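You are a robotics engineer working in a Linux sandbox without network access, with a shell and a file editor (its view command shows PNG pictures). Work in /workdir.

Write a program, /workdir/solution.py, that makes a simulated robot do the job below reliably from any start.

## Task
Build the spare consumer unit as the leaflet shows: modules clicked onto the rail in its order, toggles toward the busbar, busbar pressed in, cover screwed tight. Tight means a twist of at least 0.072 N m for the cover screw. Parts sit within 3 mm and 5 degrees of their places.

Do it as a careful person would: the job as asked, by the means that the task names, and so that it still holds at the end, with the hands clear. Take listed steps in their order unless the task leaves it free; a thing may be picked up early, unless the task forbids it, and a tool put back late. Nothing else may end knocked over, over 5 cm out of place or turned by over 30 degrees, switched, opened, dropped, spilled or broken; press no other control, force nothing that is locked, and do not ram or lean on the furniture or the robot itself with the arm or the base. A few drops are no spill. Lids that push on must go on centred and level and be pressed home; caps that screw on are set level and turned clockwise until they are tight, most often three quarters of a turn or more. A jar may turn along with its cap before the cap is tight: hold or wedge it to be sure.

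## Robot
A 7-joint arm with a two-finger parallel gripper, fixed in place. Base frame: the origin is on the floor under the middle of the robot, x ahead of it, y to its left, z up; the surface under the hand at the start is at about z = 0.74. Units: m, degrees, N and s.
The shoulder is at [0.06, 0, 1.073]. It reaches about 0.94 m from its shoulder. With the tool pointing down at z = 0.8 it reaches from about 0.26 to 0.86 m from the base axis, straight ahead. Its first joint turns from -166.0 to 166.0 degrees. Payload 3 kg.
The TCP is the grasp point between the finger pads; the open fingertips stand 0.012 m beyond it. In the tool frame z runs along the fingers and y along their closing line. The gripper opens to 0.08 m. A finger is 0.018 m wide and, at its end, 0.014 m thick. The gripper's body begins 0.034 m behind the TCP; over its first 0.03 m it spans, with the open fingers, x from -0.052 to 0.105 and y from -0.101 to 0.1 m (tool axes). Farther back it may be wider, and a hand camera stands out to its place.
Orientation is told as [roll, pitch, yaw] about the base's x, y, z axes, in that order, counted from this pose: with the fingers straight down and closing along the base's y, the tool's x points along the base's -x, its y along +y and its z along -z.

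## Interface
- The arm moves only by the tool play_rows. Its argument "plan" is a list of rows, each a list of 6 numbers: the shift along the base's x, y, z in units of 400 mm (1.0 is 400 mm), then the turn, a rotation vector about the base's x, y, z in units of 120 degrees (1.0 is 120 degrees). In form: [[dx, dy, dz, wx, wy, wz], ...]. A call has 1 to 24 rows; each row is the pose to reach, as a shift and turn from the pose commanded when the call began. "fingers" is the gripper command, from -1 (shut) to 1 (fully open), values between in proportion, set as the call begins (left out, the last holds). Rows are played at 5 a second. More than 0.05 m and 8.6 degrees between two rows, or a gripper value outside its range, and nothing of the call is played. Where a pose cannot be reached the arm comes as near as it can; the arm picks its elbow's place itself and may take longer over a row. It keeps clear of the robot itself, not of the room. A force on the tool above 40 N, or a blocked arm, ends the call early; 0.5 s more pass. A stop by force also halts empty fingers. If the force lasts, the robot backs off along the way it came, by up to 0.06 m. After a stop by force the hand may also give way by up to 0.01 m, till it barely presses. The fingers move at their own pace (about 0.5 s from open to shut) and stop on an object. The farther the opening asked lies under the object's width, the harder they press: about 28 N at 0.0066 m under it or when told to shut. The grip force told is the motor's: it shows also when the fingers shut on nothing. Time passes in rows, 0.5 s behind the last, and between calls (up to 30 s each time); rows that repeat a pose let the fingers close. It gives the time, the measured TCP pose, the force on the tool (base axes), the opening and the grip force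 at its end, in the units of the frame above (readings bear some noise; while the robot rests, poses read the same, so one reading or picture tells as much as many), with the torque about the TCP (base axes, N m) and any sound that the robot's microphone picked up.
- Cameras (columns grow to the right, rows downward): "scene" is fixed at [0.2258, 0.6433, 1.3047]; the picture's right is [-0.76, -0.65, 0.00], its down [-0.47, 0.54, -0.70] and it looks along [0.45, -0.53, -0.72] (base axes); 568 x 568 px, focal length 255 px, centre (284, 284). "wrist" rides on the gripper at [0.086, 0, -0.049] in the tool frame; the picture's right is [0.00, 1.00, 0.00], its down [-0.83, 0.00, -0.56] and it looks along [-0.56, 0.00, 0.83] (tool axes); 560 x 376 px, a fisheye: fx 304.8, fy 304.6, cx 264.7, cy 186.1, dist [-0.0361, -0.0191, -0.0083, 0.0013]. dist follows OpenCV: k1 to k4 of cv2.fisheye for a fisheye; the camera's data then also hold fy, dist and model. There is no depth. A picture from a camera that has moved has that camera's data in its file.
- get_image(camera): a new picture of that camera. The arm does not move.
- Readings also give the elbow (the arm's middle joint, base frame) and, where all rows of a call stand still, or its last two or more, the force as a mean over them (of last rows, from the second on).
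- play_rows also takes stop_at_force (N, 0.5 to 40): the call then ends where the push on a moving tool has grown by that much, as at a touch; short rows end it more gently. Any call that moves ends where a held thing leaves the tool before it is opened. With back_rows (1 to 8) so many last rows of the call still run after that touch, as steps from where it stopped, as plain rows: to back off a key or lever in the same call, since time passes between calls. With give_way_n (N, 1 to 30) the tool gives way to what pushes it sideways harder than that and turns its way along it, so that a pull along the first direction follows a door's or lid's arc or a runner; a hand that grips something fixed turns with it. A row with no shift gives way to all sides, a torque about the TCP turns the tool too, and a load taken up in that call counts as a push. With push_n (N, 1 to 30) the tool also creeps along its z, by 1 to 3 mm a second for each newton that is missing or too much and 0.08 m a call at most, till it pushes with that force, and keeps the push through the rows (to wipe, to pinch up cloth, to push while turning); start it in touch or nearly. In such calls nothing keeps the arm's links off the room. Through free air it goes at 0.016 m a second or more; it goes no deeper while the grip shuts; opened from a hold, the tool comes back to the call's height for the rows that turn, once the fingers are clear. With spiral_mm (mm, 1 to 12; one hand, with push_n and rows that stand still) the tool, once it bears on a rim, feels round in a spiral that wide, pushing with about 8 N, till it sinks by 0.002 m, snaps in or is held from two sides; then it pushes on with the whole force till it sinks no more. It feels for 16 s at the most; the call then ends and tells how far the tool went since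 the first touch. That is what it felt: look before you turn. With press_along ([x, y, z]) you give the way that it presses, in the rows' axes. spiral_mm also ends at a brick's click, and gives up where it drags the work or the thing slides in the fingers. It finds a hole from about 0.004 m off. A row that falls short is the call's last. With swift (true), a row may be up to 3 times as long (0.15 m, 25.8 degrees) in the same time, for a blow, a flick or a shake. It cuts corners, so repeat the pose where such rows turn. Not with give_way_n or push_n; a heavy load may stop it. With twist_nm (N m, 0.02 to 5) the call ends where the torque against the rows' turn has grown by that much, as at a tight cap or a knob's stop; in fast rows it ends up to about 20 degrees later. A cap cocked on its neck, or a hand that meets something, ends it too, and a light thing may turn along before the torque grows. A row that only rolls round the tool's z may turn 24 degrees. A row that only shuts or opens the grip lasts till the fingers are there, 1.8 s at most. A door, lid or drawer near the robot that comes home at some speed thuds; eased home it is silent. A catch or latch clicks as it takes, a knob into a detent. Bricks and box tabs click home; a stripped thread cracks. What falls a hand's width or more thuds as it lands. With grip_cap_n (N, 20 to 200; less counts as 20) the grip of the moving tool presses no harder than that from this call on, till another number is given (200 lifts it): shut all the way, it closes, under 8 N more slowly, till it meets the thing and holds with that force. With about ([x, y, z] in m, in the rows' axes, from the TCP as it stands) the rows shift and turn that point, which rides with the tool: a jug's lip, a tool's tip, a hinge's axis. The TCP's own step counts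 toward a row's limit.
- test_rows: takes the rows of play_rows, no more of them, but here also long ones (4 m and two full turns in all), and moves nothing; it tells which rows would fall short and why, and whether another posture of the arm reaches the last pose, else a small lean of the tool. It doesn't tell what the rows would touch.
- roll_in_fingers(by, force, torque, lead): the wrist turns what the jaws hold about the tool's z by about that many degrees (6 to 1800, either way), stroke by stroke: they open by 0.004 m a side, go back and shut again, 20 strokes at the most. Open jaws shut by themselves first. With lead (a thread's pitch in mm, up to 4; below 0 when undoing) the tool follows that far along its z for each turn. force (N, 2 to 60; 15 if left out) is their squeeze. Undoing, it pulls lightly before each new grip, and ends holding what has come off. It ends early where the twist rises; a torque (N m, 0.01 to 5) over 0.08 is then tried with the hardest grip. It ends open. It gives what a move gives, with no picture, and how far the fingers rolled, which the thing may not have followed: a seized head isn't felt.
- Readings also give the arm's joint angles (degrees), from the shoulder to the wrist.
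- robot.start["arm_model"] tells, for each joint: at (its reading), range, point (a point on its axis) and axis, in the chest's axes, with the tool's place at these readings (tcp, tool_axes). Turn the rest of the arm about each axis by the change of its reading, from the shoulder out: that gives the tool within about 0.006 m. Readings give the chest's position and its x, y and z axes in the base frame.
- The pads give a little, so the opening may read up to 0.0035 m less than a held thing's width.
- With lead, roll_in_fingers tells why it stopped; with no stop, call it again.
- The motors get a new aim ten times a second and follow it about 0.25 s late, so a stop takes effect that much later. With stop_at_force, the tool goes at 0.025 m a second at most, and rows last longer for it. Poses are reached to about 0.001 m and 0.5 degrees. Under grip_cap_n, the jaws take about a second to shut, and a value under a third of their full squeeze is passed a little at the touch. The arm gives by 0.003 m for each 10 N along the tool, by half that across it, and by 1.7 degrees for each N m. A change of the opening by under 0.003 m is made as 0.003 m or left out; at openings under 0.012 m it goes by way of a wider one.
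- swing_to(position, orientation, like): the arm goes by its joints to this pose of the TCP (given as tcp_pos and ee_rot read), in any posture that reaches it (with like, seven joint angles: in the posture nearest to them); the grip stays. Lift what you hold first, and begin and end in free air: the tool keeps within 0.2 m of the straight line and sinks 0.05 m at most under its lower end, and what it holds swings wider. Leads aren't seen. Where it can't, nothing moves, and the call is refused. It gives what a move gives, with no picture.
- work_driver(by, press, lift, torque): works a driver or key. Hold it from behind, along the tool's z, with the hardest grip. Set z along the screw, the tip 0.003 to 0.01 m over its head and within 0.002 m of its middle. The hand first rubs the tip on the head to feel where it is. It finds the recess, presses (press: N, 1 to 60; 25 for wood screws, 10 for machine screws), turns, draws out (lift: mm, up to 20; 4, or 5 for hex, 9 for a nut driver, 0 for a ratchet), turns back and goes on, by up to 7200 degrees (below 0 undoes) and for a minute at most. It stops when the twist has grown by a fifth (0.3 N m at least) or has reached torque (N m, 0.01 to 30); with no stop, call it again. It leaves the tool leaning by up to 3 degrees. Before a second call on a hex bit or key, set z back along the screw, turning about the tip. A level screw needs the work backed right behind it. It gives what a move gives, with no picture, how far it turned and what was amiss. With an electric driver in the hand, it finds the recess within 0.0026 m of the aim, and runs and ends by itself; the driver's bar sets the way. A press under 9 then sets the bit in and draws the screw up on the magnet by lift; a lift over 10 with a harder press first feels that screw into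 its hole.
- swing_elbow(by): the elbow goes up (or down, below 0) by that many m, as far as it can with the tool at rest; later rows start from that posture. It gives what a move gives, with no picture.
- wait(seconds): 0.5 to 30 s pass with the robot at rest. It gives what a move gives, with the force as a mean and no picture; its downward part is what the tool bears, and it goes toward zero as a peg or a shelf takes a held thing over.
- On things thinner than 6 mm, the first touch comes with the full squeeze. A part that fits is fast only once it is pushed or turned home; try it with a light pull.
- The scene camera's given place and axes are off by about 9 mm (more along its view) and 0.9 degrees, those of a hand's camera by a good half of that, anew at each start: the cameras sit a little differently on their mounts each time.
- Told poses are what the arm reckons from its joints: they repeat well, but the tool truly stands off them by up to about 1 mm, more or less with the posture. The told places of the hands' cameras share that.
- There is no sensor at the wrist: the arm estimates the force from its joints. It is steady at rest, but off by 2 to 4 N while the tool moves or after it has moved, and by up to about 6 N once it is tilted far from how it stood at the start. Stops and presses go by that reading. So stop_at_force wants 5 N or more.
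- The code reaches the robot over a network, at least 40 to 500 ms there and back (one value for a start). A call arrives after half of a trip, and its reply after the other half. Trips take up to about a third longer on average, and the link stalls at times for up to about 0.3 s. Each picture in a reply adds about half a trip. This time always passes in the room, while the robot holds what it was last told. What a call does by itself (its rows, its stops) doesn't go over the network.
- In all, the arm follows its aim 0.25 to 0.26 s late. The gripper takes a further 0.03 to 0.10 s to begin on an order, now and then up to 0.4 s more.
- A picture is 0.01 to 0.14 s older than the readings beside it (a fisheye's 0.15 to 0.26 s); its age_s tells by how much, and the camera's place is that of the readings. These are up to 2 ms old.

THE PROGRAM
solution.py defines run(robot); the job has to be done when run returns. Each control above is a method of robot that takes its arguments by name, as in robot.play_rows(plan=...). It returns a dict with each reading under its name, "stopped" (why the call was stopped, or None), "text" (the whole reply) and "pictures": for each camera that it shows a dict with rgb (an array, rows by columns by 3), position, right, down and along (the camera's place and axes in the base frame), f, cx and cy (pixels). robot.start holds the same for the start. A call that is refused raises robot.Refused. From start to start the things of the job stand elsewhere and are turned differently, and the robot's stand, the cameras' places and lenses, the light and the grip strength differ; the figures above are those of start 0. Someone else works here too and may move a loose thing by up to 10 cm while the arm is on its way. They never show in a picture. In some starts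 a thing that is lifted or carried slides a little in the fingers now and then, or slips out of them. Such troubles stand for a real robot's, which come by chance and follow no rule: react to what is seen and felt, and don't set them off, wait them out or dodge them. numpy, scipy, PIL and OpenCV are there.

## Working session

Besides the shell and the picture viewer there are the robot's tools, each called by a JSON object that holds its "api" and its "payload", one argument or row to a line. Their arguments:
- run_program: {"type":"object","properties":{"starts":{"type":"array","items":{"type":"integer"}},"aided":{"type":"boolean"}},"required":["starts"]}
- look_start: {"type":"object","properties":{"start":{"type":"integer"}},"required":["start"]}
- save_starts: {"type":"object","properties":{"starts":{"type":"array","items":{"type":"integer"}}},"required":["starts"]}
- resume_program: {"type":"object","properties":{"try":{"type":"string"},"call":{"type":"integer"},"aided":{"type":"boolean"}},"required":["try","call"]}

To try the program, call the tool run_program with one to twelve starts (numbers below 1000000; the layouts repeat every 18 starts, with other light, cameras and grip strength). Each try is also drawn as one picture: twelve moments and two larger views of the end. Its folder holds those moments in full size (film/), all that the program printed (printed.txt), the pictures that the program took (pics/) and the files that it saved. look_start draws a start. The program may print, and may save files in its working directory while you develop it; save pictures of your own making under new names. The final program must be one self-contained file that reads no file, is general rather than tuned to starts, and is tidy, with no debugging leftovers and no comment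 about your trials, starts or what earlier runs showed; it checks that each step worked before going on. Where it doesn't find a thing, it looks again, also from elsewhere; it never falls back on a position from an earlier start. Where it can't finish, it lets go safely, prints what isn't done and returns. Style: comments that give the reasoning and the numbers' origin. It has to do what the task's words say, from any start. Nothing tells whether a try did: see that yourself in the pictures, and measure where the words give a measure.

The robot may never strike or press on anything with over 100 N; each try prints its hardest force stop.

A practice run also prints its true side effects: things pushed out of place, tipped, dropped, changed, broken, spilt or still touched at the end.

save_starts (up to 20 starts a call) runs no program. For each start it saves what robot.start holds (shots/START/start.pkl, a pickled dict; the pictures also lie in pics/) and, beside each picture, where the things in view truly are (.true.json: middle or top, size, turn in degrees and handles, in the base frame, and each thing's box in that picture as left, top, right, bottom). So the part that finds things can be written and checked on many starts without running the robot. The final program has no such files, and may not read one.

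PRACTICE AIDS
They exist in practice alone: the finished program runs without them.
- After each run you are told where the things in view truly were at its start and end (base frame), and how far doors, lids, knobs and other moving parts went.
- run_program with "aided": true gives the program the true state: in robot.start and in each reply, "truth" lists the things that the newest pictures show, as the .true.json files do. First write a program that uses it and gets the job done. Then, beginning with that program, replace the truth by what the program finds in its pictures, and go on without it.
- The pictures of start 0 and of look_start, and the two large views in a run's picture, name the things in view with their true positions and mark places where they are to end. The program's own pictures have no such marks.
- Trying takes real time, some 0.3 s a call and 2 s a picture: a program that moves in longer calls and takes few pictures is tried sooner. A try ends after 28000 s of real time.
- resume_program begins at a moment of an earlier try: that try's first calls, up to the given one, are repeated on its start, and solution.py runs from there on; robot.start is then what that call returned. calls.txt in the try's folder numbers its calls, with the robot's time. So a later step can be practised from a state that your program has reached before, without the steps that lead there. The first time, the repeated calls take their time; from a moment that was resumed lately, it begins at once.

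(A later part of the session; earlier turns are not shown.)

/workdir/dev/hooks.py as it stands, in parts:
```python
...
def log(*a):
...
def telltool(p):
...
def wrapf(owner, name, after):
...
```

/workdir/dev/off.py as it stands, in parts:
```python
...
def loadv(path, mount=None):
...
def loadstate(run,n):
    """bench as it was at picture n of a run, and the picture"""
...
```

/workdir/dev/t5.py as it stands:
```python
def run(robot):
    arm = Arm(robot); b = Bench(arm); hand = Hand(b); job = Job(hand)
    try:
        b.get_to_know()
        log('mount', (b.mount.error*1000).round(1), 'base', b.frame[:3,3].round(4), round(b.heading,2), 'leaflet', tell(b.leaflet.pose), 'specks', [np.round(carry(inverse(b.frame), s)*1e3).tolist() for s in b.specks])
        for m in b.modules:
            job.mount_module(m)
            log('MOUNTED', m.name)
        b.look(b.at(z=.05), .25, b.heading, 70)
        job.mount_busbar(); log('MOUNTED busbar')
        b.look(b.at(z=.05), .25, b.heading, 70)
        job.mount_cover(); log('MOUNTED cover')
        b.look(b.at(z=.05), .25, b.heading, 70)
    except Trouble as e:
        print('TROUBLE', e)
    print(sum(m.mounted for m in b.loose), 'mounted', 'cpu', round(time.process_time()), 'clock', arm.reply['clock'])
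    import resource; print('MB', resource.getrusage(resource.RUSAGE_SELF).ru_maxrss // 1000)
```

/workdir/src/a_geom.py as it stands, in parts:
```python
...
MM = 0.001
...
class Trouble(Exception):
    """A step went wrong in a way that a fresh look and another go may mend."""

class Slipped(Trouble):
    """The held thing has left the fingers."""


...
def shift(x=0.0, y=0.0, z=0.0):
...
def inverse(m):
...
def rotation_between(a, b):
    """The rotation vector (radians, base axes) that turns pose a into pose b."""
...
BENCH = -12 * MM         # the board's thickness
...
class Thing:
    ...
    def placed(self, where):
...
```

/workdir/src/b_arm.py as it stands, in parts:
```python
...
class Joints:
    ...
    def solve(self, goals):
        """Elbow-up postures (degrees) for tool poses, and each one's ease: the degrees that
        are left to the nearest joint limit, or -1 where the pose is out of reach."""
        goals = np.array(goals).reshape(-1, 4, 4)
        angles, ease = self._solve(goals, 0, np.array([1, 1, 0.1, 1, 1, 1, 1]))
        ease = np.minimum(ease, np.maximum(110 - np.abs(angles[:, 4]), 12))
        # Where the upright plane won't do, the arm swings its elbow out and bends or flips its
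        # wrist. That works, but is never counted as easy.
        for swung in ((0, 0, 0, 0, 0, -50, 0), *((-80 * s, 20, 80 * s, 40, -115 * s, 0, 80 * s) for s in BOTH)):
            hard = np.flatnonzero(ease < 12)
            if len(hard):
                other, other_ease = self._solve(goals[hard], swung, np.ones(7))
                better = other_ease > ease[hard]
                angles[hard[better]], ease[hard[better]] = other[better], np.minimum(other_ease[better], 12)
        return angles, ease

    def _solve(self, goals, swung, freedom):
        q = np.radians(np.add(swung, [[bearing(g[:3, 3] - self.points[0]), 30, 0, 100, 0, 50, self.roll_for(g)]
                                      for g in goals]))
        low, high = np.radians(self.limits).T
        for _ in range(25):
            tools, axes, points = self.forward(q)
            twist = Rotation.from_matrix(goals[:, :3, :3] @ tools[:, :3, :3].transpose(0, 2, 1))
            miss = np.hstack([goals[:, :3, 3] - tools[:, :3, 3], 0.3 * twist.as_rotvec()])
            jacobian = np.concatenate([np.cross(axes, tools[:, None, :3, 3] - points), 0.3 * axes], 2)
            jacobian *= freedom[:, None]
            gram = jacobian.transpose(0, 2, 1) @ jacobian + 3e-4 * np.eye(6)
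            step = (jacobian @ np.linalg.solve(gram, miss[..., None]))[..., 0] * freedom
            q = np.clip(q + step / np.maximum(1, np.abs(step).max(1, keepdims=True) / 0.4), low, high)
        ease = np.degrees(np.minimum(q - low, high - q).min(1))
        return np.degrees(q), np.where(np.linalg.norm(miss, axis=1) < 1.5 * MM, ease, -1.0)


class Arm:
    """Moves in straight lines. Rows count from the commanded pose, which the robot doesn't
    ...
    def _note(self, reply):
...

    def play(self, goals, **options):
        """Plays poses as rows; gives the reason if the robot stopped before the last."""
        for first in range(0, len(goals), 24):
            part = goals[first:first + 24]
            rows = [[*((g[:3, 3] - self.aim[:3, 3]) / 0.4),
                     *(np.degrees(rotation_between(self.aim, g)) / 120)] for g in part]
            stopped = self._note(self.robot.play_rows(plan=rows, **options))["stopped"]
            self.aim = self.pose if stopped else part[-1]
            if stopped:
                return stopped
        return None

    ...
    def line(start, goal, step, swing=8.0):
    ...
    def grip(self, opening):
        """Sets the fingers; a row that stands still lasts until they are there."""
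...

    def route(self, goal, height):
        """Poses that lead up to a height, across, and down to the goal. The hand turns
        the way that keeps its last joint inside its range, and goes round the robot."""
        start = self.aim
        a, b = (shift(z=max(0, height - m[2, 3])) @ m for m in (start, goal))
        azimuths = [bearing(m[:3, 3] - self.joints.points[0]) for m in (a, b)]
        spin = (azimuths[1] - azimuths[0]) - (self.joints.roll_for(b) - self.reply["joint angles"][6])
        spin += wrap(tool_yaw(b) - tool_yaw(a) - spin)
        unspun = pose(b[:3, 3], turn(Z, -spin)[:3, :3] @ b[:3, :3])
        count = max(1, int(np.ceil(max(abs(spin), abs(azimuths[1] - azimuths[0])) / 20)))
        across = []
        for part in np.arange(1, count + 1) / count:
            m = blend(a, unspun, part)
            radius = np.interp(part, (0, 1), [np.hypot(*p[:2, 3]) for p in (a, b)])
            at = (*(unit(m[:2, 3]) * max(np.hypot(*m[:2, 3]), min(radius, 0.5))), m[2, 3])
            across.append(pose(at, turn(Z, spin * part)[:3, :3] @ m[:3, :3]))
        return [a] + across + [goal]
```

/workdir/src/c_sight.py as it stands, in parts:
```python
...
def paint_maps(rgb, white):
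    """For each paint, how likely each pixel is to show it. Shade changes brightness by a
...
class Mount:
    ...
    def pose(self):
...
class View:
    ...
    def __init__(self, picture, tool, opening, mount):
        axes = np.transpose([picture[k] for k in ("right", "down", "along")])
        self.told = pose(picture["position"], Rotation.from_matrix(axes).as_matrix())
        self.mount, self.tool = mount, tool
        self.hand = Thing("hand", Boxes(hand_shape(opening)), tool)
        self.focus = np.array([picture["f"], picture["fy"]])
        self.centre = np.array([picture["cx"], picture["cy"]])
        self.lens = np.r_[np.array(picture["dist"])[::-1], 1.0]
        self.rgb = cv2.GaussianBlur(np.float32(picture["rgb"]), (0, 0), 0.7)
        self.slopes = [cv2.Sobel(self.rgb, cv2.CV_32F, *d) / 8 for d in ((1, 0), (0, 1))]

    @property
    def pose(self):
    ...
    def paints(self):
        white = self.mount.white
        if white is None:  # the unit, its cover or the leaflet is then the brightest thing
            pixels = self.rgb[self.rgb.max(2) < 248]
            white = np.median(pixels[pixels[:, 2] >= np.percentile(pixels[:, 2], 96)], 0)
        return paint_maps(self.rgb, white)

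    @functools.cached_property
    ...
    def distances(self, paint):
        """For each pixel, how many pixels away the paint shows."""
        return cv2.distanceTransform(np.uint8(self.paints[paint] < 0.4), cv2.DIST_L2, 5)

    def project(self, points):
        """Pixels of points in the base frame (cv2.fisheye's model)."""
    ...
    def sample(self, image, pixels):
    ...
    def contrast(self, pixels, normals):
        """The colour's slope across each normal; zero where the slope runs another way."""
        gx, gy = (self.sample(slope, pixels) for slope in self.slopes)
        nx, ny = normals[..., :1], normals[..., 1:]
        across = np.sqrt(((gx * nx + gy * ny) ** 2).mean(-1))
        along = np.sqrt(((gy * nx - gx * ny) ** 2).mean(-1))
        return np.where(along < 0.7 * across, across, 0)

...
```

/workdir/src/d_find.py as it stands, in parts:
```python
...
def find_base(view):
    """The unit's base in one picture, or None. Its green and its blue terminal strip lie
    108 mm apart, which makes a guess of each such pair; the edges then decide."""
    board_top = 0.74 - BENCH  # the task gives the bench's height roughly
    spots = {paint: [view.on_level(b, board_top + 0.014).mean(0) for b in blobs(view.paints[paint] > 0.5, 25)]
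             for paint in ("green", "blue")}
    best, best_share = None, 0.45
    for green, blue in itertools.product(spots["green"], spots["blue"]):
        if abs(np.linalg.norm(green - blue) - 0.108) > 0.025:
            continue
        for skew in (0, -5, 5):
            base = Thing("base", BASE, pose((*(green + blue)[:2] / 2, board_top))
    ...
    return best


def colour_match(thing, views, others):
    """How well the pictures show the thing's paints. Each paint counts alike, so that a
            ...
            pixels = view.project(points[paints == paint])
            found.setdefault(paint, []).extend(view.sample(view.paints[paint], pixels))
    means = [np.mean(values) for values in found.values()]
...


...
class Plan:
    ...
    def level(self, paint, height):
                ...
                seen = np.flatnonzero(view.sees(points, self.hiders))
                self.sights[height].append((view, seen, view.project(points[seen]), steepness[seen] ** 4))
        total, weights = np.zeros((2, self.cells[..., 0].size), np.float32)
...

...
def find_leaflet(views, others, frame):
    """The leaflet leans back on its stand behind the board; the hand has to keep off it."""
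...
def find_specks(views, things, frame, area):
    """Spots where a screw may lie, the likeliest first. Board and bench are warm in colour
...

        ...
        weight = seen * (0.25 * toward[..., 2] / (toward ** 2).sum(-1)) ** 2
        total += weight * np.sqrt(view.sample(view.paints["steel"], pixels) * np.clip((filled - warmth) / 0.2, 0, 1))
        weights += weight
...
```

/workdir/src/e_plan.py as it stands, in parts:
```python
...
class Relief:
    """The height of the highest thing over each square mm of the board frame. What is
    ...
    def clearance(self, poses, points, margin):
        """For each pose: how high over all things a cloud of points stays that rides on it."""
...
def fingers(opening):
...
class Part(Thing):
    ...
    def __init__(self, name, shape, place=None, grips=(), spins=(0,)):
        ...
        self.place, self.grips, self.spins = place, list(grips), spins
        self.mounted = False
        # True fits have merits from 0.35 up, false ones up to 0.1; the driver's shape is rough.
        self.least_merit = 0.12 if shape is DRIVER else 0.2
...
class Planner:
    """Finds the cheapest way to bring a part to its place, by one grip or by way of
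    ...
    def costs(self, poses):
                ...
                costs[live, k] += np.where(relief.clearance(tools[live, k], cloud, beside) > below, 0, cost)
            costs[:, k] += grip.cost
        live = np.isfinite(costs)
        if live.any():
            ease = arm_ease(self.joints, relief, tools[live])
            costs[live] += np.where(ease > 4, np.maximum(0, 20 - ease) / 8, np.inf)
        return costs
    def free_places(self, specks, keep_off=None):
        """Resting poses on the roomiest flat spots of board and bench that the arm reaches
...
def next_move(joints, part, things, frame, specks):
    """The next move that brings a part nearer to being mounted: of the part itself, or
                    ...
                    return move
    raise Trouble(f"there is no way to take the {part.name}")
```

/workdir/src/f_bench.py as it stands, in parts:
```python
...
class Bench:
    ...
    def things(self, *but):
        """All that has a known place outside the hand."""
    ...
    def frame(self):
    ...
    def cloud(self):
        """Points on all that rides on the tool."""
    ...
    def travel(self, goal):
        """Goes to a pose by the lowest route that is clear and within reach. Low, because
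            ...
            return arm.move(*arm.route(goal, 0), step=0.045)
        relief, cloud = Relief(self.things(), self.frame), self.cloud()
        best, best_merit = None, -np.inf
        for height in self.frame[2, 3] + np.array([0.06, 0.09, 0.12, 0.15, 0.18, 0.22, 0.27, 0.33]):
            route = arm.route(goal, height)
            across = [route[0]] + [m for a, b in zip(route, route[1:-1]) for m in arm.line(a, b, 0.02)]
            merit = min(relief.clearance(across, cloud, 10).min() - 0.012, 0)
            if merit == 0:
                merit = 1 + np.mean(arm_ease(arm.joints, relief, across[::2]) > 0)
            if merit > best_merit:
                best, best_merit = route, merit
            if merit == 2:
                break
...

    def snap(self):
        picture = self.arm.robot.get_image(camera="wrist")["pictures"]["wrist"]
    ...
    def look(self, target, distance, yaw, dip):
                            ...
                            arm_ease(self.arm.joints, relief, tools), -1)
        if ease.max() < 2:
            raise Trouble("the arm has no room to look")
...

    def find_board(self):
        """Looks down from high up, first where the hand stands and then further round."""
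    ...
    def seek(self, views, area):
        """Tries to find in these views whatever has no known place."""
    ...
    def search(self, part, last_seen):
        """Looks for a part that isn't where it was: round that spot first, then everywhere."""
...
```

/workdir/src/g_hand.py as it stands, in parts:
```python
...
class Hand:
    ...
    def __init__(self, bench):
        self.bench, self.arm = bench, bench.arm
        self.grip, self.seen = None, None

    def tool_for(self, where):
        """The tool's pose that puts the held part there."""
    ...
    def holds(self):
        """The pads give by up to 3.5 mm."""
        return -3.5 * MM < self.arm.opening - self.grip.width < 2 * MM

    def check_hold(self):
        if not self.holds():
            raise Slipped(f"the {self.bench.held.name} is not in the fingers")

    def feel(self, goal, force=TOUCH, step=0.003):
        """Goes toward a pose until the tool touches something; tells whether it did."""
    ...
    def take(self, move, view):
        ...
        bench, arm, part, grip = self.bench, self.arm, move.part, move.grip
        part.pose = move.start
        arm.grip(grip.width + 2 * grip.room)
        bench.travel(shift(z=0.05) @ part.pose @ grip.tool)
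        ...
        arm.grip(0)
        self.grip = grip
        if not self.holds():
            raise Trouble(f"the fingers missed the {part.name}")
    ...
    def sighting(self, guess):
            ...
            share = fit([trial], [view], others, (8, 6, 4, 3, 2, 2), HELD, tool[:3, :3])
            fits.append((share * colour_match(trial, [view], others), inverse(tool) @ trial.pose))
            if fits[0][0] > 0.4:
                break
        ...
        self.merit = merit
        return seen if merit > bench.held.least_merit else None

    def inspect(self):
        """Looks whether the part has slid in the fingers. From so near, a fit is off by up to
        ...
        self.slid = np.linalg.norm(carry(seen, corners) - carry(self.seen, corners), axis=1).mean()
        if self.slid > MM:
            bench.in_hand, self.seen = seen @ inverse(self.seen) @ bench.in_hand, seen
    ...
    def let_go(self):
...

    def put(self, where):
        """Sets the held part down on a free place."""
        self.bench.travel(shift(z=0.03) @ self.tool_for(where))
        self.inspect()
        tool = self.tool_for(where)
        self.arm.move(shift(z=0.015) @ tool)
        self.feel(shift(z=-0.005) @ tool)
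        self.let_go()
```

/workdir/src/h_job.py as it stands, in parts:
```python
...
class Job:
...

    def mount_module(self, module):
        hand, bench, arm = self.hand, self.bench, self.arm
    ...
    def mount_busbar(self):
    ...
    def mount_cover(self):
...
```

View /workdir/pics/a.png

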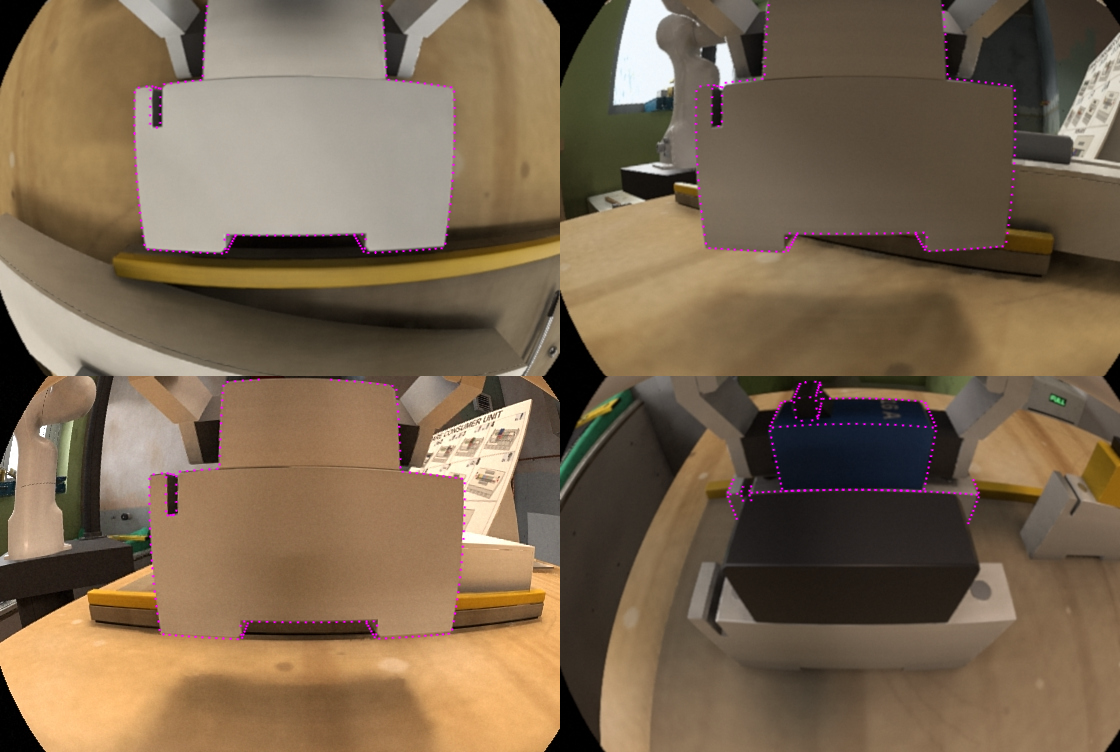

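```bash
cd /workdir; python3 - <<'E'
s=open('src/b_arm.py').read()
s=s.replace('''            rows = [[*((g[:3, 3] - self.aim[:3, 3]) / 0.4),
                     *(np.degrees(rotation_between(self.aim, g)) / 120)] for g in part]
            stopped = self._note(self.robot.play_rows(plan=rows, **options))["stopped"]
''','''            stopped = self._note(self.robot.play_rows(plan=self._rows(part), **options))["stopped"]
''')
s=s.replace('''    def play(self, goals, **options):''','''    def _rows(self, goals):
        return [[*((g[:3, 3] - self.aim[:3, 3]) / 0.4), *(np.degrees(rotation_between(self.aim, g)) / 120)]
                for g in goals]

    def reaches(self, goals):
        try:
            return "every row is in reach" in self.robot.test_rows(plan=self._rows(goals))["text"]
        except self.robot.Refused:
            return False

    def play(self, goals, **options):''')
s=s.replace('''    def route(self, goal, height):
        """Poses that lead up to a height, across, and down to the goal. The hand turns
        the way that keeps its last joint inside its range, and goes round the robot."""''','''    def route(self, goal, height, other_way=False):
        """Poses that lead up to a height, across, and down to the goal. The hand goes round
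        the robot, and turns the way that should keep its last joint inside its range."""''')
s=s.replace('''        unspun = pose(''','''        spin -= 360 * np.sign(spin) * other_way
        unspun = pose(''')
s=s.replace("better = other_ease > ease[hard]\n","other_ease = np.minimum(other_ease, 8)\n                better = other_ease > ease[hard]\n").replace("other[better], np.minimum(other_ease[better], 12)","other[better], other_ease[better]").replace("ease < 12)","ease < 8)").replace("np.abs(angles[:, 4]), 12))","np.abs(angles[:, 4]), 8))")
s=s.replace("        return np.degrees(q), np.where(","        return np.degrees(q), np.where(")
open('src/b_arm.py','w').write(s)

s=open('src/e_plan.py').read()
s=s.replace("np.maximum(0, 20 - ease) / 8, np.inf)","np.maximum(0, 20 - ease) ** 2 / 50, np.inf)")
s=s.replace("costs[:, k] += grip.cost\n","costs[:, k] += grip.cost + 2 * self.part.failures[id(grip)]\n")
s=s.replace("        self.mounted = False\n","        self.mounted, self.failures = False, collections.Counter()\n")
open('src/e_plan.py','w').write(s)

s=open('src/f_bench.py').read()
a=s.index("        relief, cloud = Relief(self.things(), self.frame), self.cloud()\n        best"); b=s.index("    def snap(self):")
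s=s[:a]+'''        relief, cloud = Relief(self.things(), self.frame), self.cloud()
        # What has not been found yet may stand as high as a module on its end.
        lowest = 0.12 if any(part.pose is None for part in self.loose) else 0.06
        for other_way, height in itertools.product((False, True), lowest + np.array([0, 3, 6, 9, 13, 18, 25]) / 100):
            route = arm.route(goal, self.frame[2, 3] + height, other_way)
            across = [route[0]] + [m for a, b in zip(route, route[1:-1]) for m in arm.line(a, b, 0.02)]
            if relief.clearance(across, cloud, 8).min() > 0.012 and arm.reaches(route):
                return arm.move(*route, step=0.03 if self.held else 0.045)
        raise NoWay("the arm has no clear way there")

'''+s[b:]
a=s.index("        if ease.max() < 2:"); b=s.index("    def find_board(self):")
s=s[:a]+'''        for _ in range(4):
            best = np.argmax(np.minimum(ease, 10))
            if ease[best] < 2:
                break
            try:
                self.travel(tools[best])
                return self.snap()
            except NoWay:
                ease[[abs(a - wishes[best][0]) < 25 for a, _, _ in wishes]] = -1
        raise NoWay("the arm has no room to look")

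'''+s[b:]
open('src/f_bench.py','w').write(s)

s=open('src/a_geom.py').read()
s=s.replace('''class Slipped(Trouble):
    """The held thing has left the fingers."""''','''class NoWay(Trouble):
    """The arm can't get to a pose; it hasn't moved."""''')
open('src/a_geom.py','w').write(s)

s=open('src/g_hand.py').read()
s=s.replace("raise Slipped(","raise Trouble(")
s=s.replace('''            fits.append((share * colour_match(trial, [view], others), inverse(tool) @ trial.pose))
            if fits[0][0] > 0.4:''','''            fits.append((share, inverse(tool) @ trial.pose))
            if fits[0][0] > 0.5:''').replace("merit > bench.held.least_merit else None","merit > 0.3 else None")
s=s.replace("if self.slid > MM:","if self.slid > 1.5 * MM:")
s=s.replace('''        part.pose = move.start
        arm.grip(''','''        part.pose, self.move = move.start, move
        arm.grip(''')
s=s.replace("        self.grip = grip\n","").replace("self.grip, self.seen = None, None","self.move, self.seen = None, None").replace("self.grip.","self.move.grip.")
s+='''
    def free(self):
        """After trouble: ends with empty fingers well above the bench. A part that is still
        held is set down; one that has slipped out is looked for."""
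        bench, arm, move = self.bench, self.arm, self.move
        arm.aim = arm.pose
        if move:
            move.part.failures[id(move.grip)] += 1
        if bench.held and self.holds():
            planner = Planner(arm.joints, bench.held, bench.things(), bench.frame)
            places = [move.start] + planner.free_places(bench.specks)
            costs = planner.costs(places)[:, [grip is move.grip for grip in bench.held.grips]]
            try:
                self.put(places[costs.argmin()], inspect=False)
            except Trouble:
                arm.aim = arm.pose
                if bench.held and self.holds():
                    self.feel(shift(z=bench.frame[2, 3] + BENCH - arm.pose[2, 3]) @ arm.pose, step=0.005)
                    self.let_go()
        lost, last_seen = bench.held, bench.held and bench.held.placed(self.held_pose).middle
        bench.held = self.move = None
        if move and not lost and arm.opening < move.grip.width + move.grip.room:
            arm.grip(move.grip.width + 2 * move.grip.room)
        arm.play(arm.line(arm.aim, shift(z=max(0, bench.frame[2, 3] + 0.14 - arm.aim[2, 3])) @ arm.aim, 0.015))
        arm.aim = arm.pose
        if lost:
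            bench.search(lost, last_seen)
'''
s=s.replace('''    def put(self, where):''','''    def put(self, where, inspect=True):''').replace('''        self.inspect()
        tool = self.tool_for(where)
        self.arm.move(shift(z=0.015) @ tool)
        self.feel(''','''        if inspect:
            self.inspect()
        tool = self.tool_for(where)
        self.arm.move(shift(z=0.028) @ tool)
        self.feel(''')
open('src/g_hand.py','w').write(s)

s=open('src/c_sight.py').read()
s=s.replace('''        self.rgb = cv2.GaussianBlur(np.float32(picture["rgb"]), (0, 0), 0.7)
        self.slopes = [cv2.Sobel(self.rgb, cv2.CV_32F, *d) / 8 for d in ((1, 0), (0, 1))]
''','''        self.rgb = cv2.GaussianBlur(np.float32(picture["rgb"]), (0, 0), 0.7)
        # In 64ths of a grey level for each pixel; small types keep many views light.
        self.slopes = [np.int16(8 * cv2.Sobel(self.rgb, cv2.CV_32F, *d)) for d in ((1, 0), (0, 1))]
''')
s=s.replace("gx, gy = (self.sample(slope, pixels) for slope in self.slopes)","gx, gy = (self.sample(slope, pixels) / np.float32(64) for slope in self.slopes)")
s=s.replace("        return paint_maps(self.rgb, white)\n","""        return {paint: np.uint8(255 * like) for paint, like in paint_maps(self.rgb, white).items()}

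    def paint(self, paint, pixels):
        return self.sample(self.paints[paint], pixels) / np.float32(255)
""")
s=s.replace("self.paints[paint] < 0.4)","self.paints[paint] < 100)")
open('src/c_sight.py','w').write(s)
s=open('src/d_find.py').read()
s=s.replace("view.paints[paint] > 0.5, 25","view.paints[paint] > 127, 25").replace("view.sample(view.paints[paint], pixels)","view.paint(paint, pixels)").replace('view.sample(view.paints["steel"], pixels)','view.paint("steel", pixels)')
s=s.replace("self.sights[height].append((view, seen, view.project(points[seen]), steepness[seen] ** 4))","self.sights[height].append((view, np.int32(seen), np.float32(view.project(points[seen])),\n                                            np.float16(steepness[seen] ** 4)))")
open('src/d_find.py','w').write(s)
s=open('src/h_job.py').read()
s=s.replace('''    def mount_module(self, module):''','''    def attempt(self, step, *arguments):
        """Tries a step until it has worked; after trouble the hand is freed and looks anew."""
        for tries_left in reversed(range(6)):
            try:
                return step(*arguments)
            except Trouble:
                self.hand.free()
                if not tries_left:
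                    raise

    def mount_module(self, module):''')
open('src/h_job.py','w').write(s)
s=open('dev/t5.py').read()
s=s.replace("job.mount_module(m)","job.attempt(job.mount_module, m)").replace("job.mount_busbar()","job.attempt(job.mount_busbar)").replace("job.mount_cover()","job.attempt(job.mount_cover)")
open('dev/t5.py','w').write(s)
s=open('dev/hooks.py').read()
s+='''def _reaches(self, goals):
    try: t = self.robot.test_rows(plan=self._rows(goals))["text"]
    except self.robot.Refused as e: t = 'refused ' + str(e)
    if 'every row is in reach' not in t: log('    test', telltool(goals[-1]), t[:200].replace('\\n', ' / '), np.round(self.reply['joint angles']).tolist())
    return 'every row is in reach' in t
Arm.reaches = _reaches
wrapf(Hand, 'free', lambda *a: log('freed'))
wrapf(Bench, 'travel', lambda r, b, *a: (abs(b.arm.reply['joint angles'][4]) > 90 or abs(b.arm.reply['joint angles'][2]) > 60) and log('    posture', np.round(b.arm.reply['joint angles']).tolist()))
for _n in ('mount_module', 'mount_busbar', 'mount_cover'): wrapf(Job, _n, lambda *a: None)
'''
open('dev/hooks.py','w').write(s)
E
cat > dev/m1.py <<'E'
from off import *
import resource
def mb(t): print(t,resource.getrusage(resource.RUSAGE_SELF).ru_maxrss//1000, round(time.process_time(),1))
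mb('import')
b,_=loadstate('011_start3',19); vs=[loadv(f'/workdir/runs/011_start3/v{n:03d}.pkl',b.mount) for n in range(2,20)]
for v in vs: v.raw=v.d=None
mb('views')
for t in b.loose: t.pose=None
b.leaflet.pose=find_leaflet(vs[7:],[b.base,b.board],b.frame)[1]; mb('leaflet')
b.seek(vs[7:],(-0.28, 0.2, -0.52, 0.52)); mb('seek')
print([t.name for t in b.loose if t.pose is None])
b.specks=find_specks(vs,b.things(),b.frame,(-0.24, 0.16, -0.52, 0.52)); mb('specks')
next_move(b.arm.joints,b.modules[0],b.things(),b.frame,b.specks); mb('plan')
E
export OMP_NUM_THREADS=1; ./o m1.py
```

```text
import 130 1.0
views 230 1.4
leaflet 238 2.4
seek 263 30.5
[]
specks 468 37.4
plan 471 42.9
```

```bash
cd /workdir; ls; wc -l src/*.py dev/*.py; cat build.sh; cat o
```

```text
build.sh
data
dev
o
pics
runs
shots
solution.py
src
start0
   294 src/a_geom.py
   168 src/b_arm.py
   245 src/c_sight.py
   245 src/d_find.py
   261 src/e_plan.py
   236 src/f_bench.py
   192 src/g_hand.py
   114 src/h_job.py
    18 dev/f1.py
    33 dev/f2.py
    17 dev/f3.py
    16 dev/g1.py
    13 dev/g2.py
    29 dev/g3.py
    16 dev/g4.py
    46 dev/g5.py
    30 dev/g6.py
   149 dev/geo.py
    85 dev/hooks.py
     8 dev/i1.py
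    11 dev/l1.py
    13 dev/m1.py
    61 dev/off.py
    20 dev/p1.py
    13 dev/p2.py
    12 dev/p3.py
    17 dev/t1.py
    36 dev/t2.py
    31 dev/t3.py
    12 dev/t4.py
    19 dev/t5.py
    13 dev/t6.py
    14 dev/vw.py
    43 dev/xlib.py
  2530 total
#!/bin/bash
cd /workdir; cat src/[a-z]_*.py "$@" > solution.py; python3 -c "import ast;ast.parse(open('solution.py').read())"
#!/bin/bash
cd /workdir/dev; PYTHONPATH=/workdir/dev:$PYTHONPATH python3 "$@"
```

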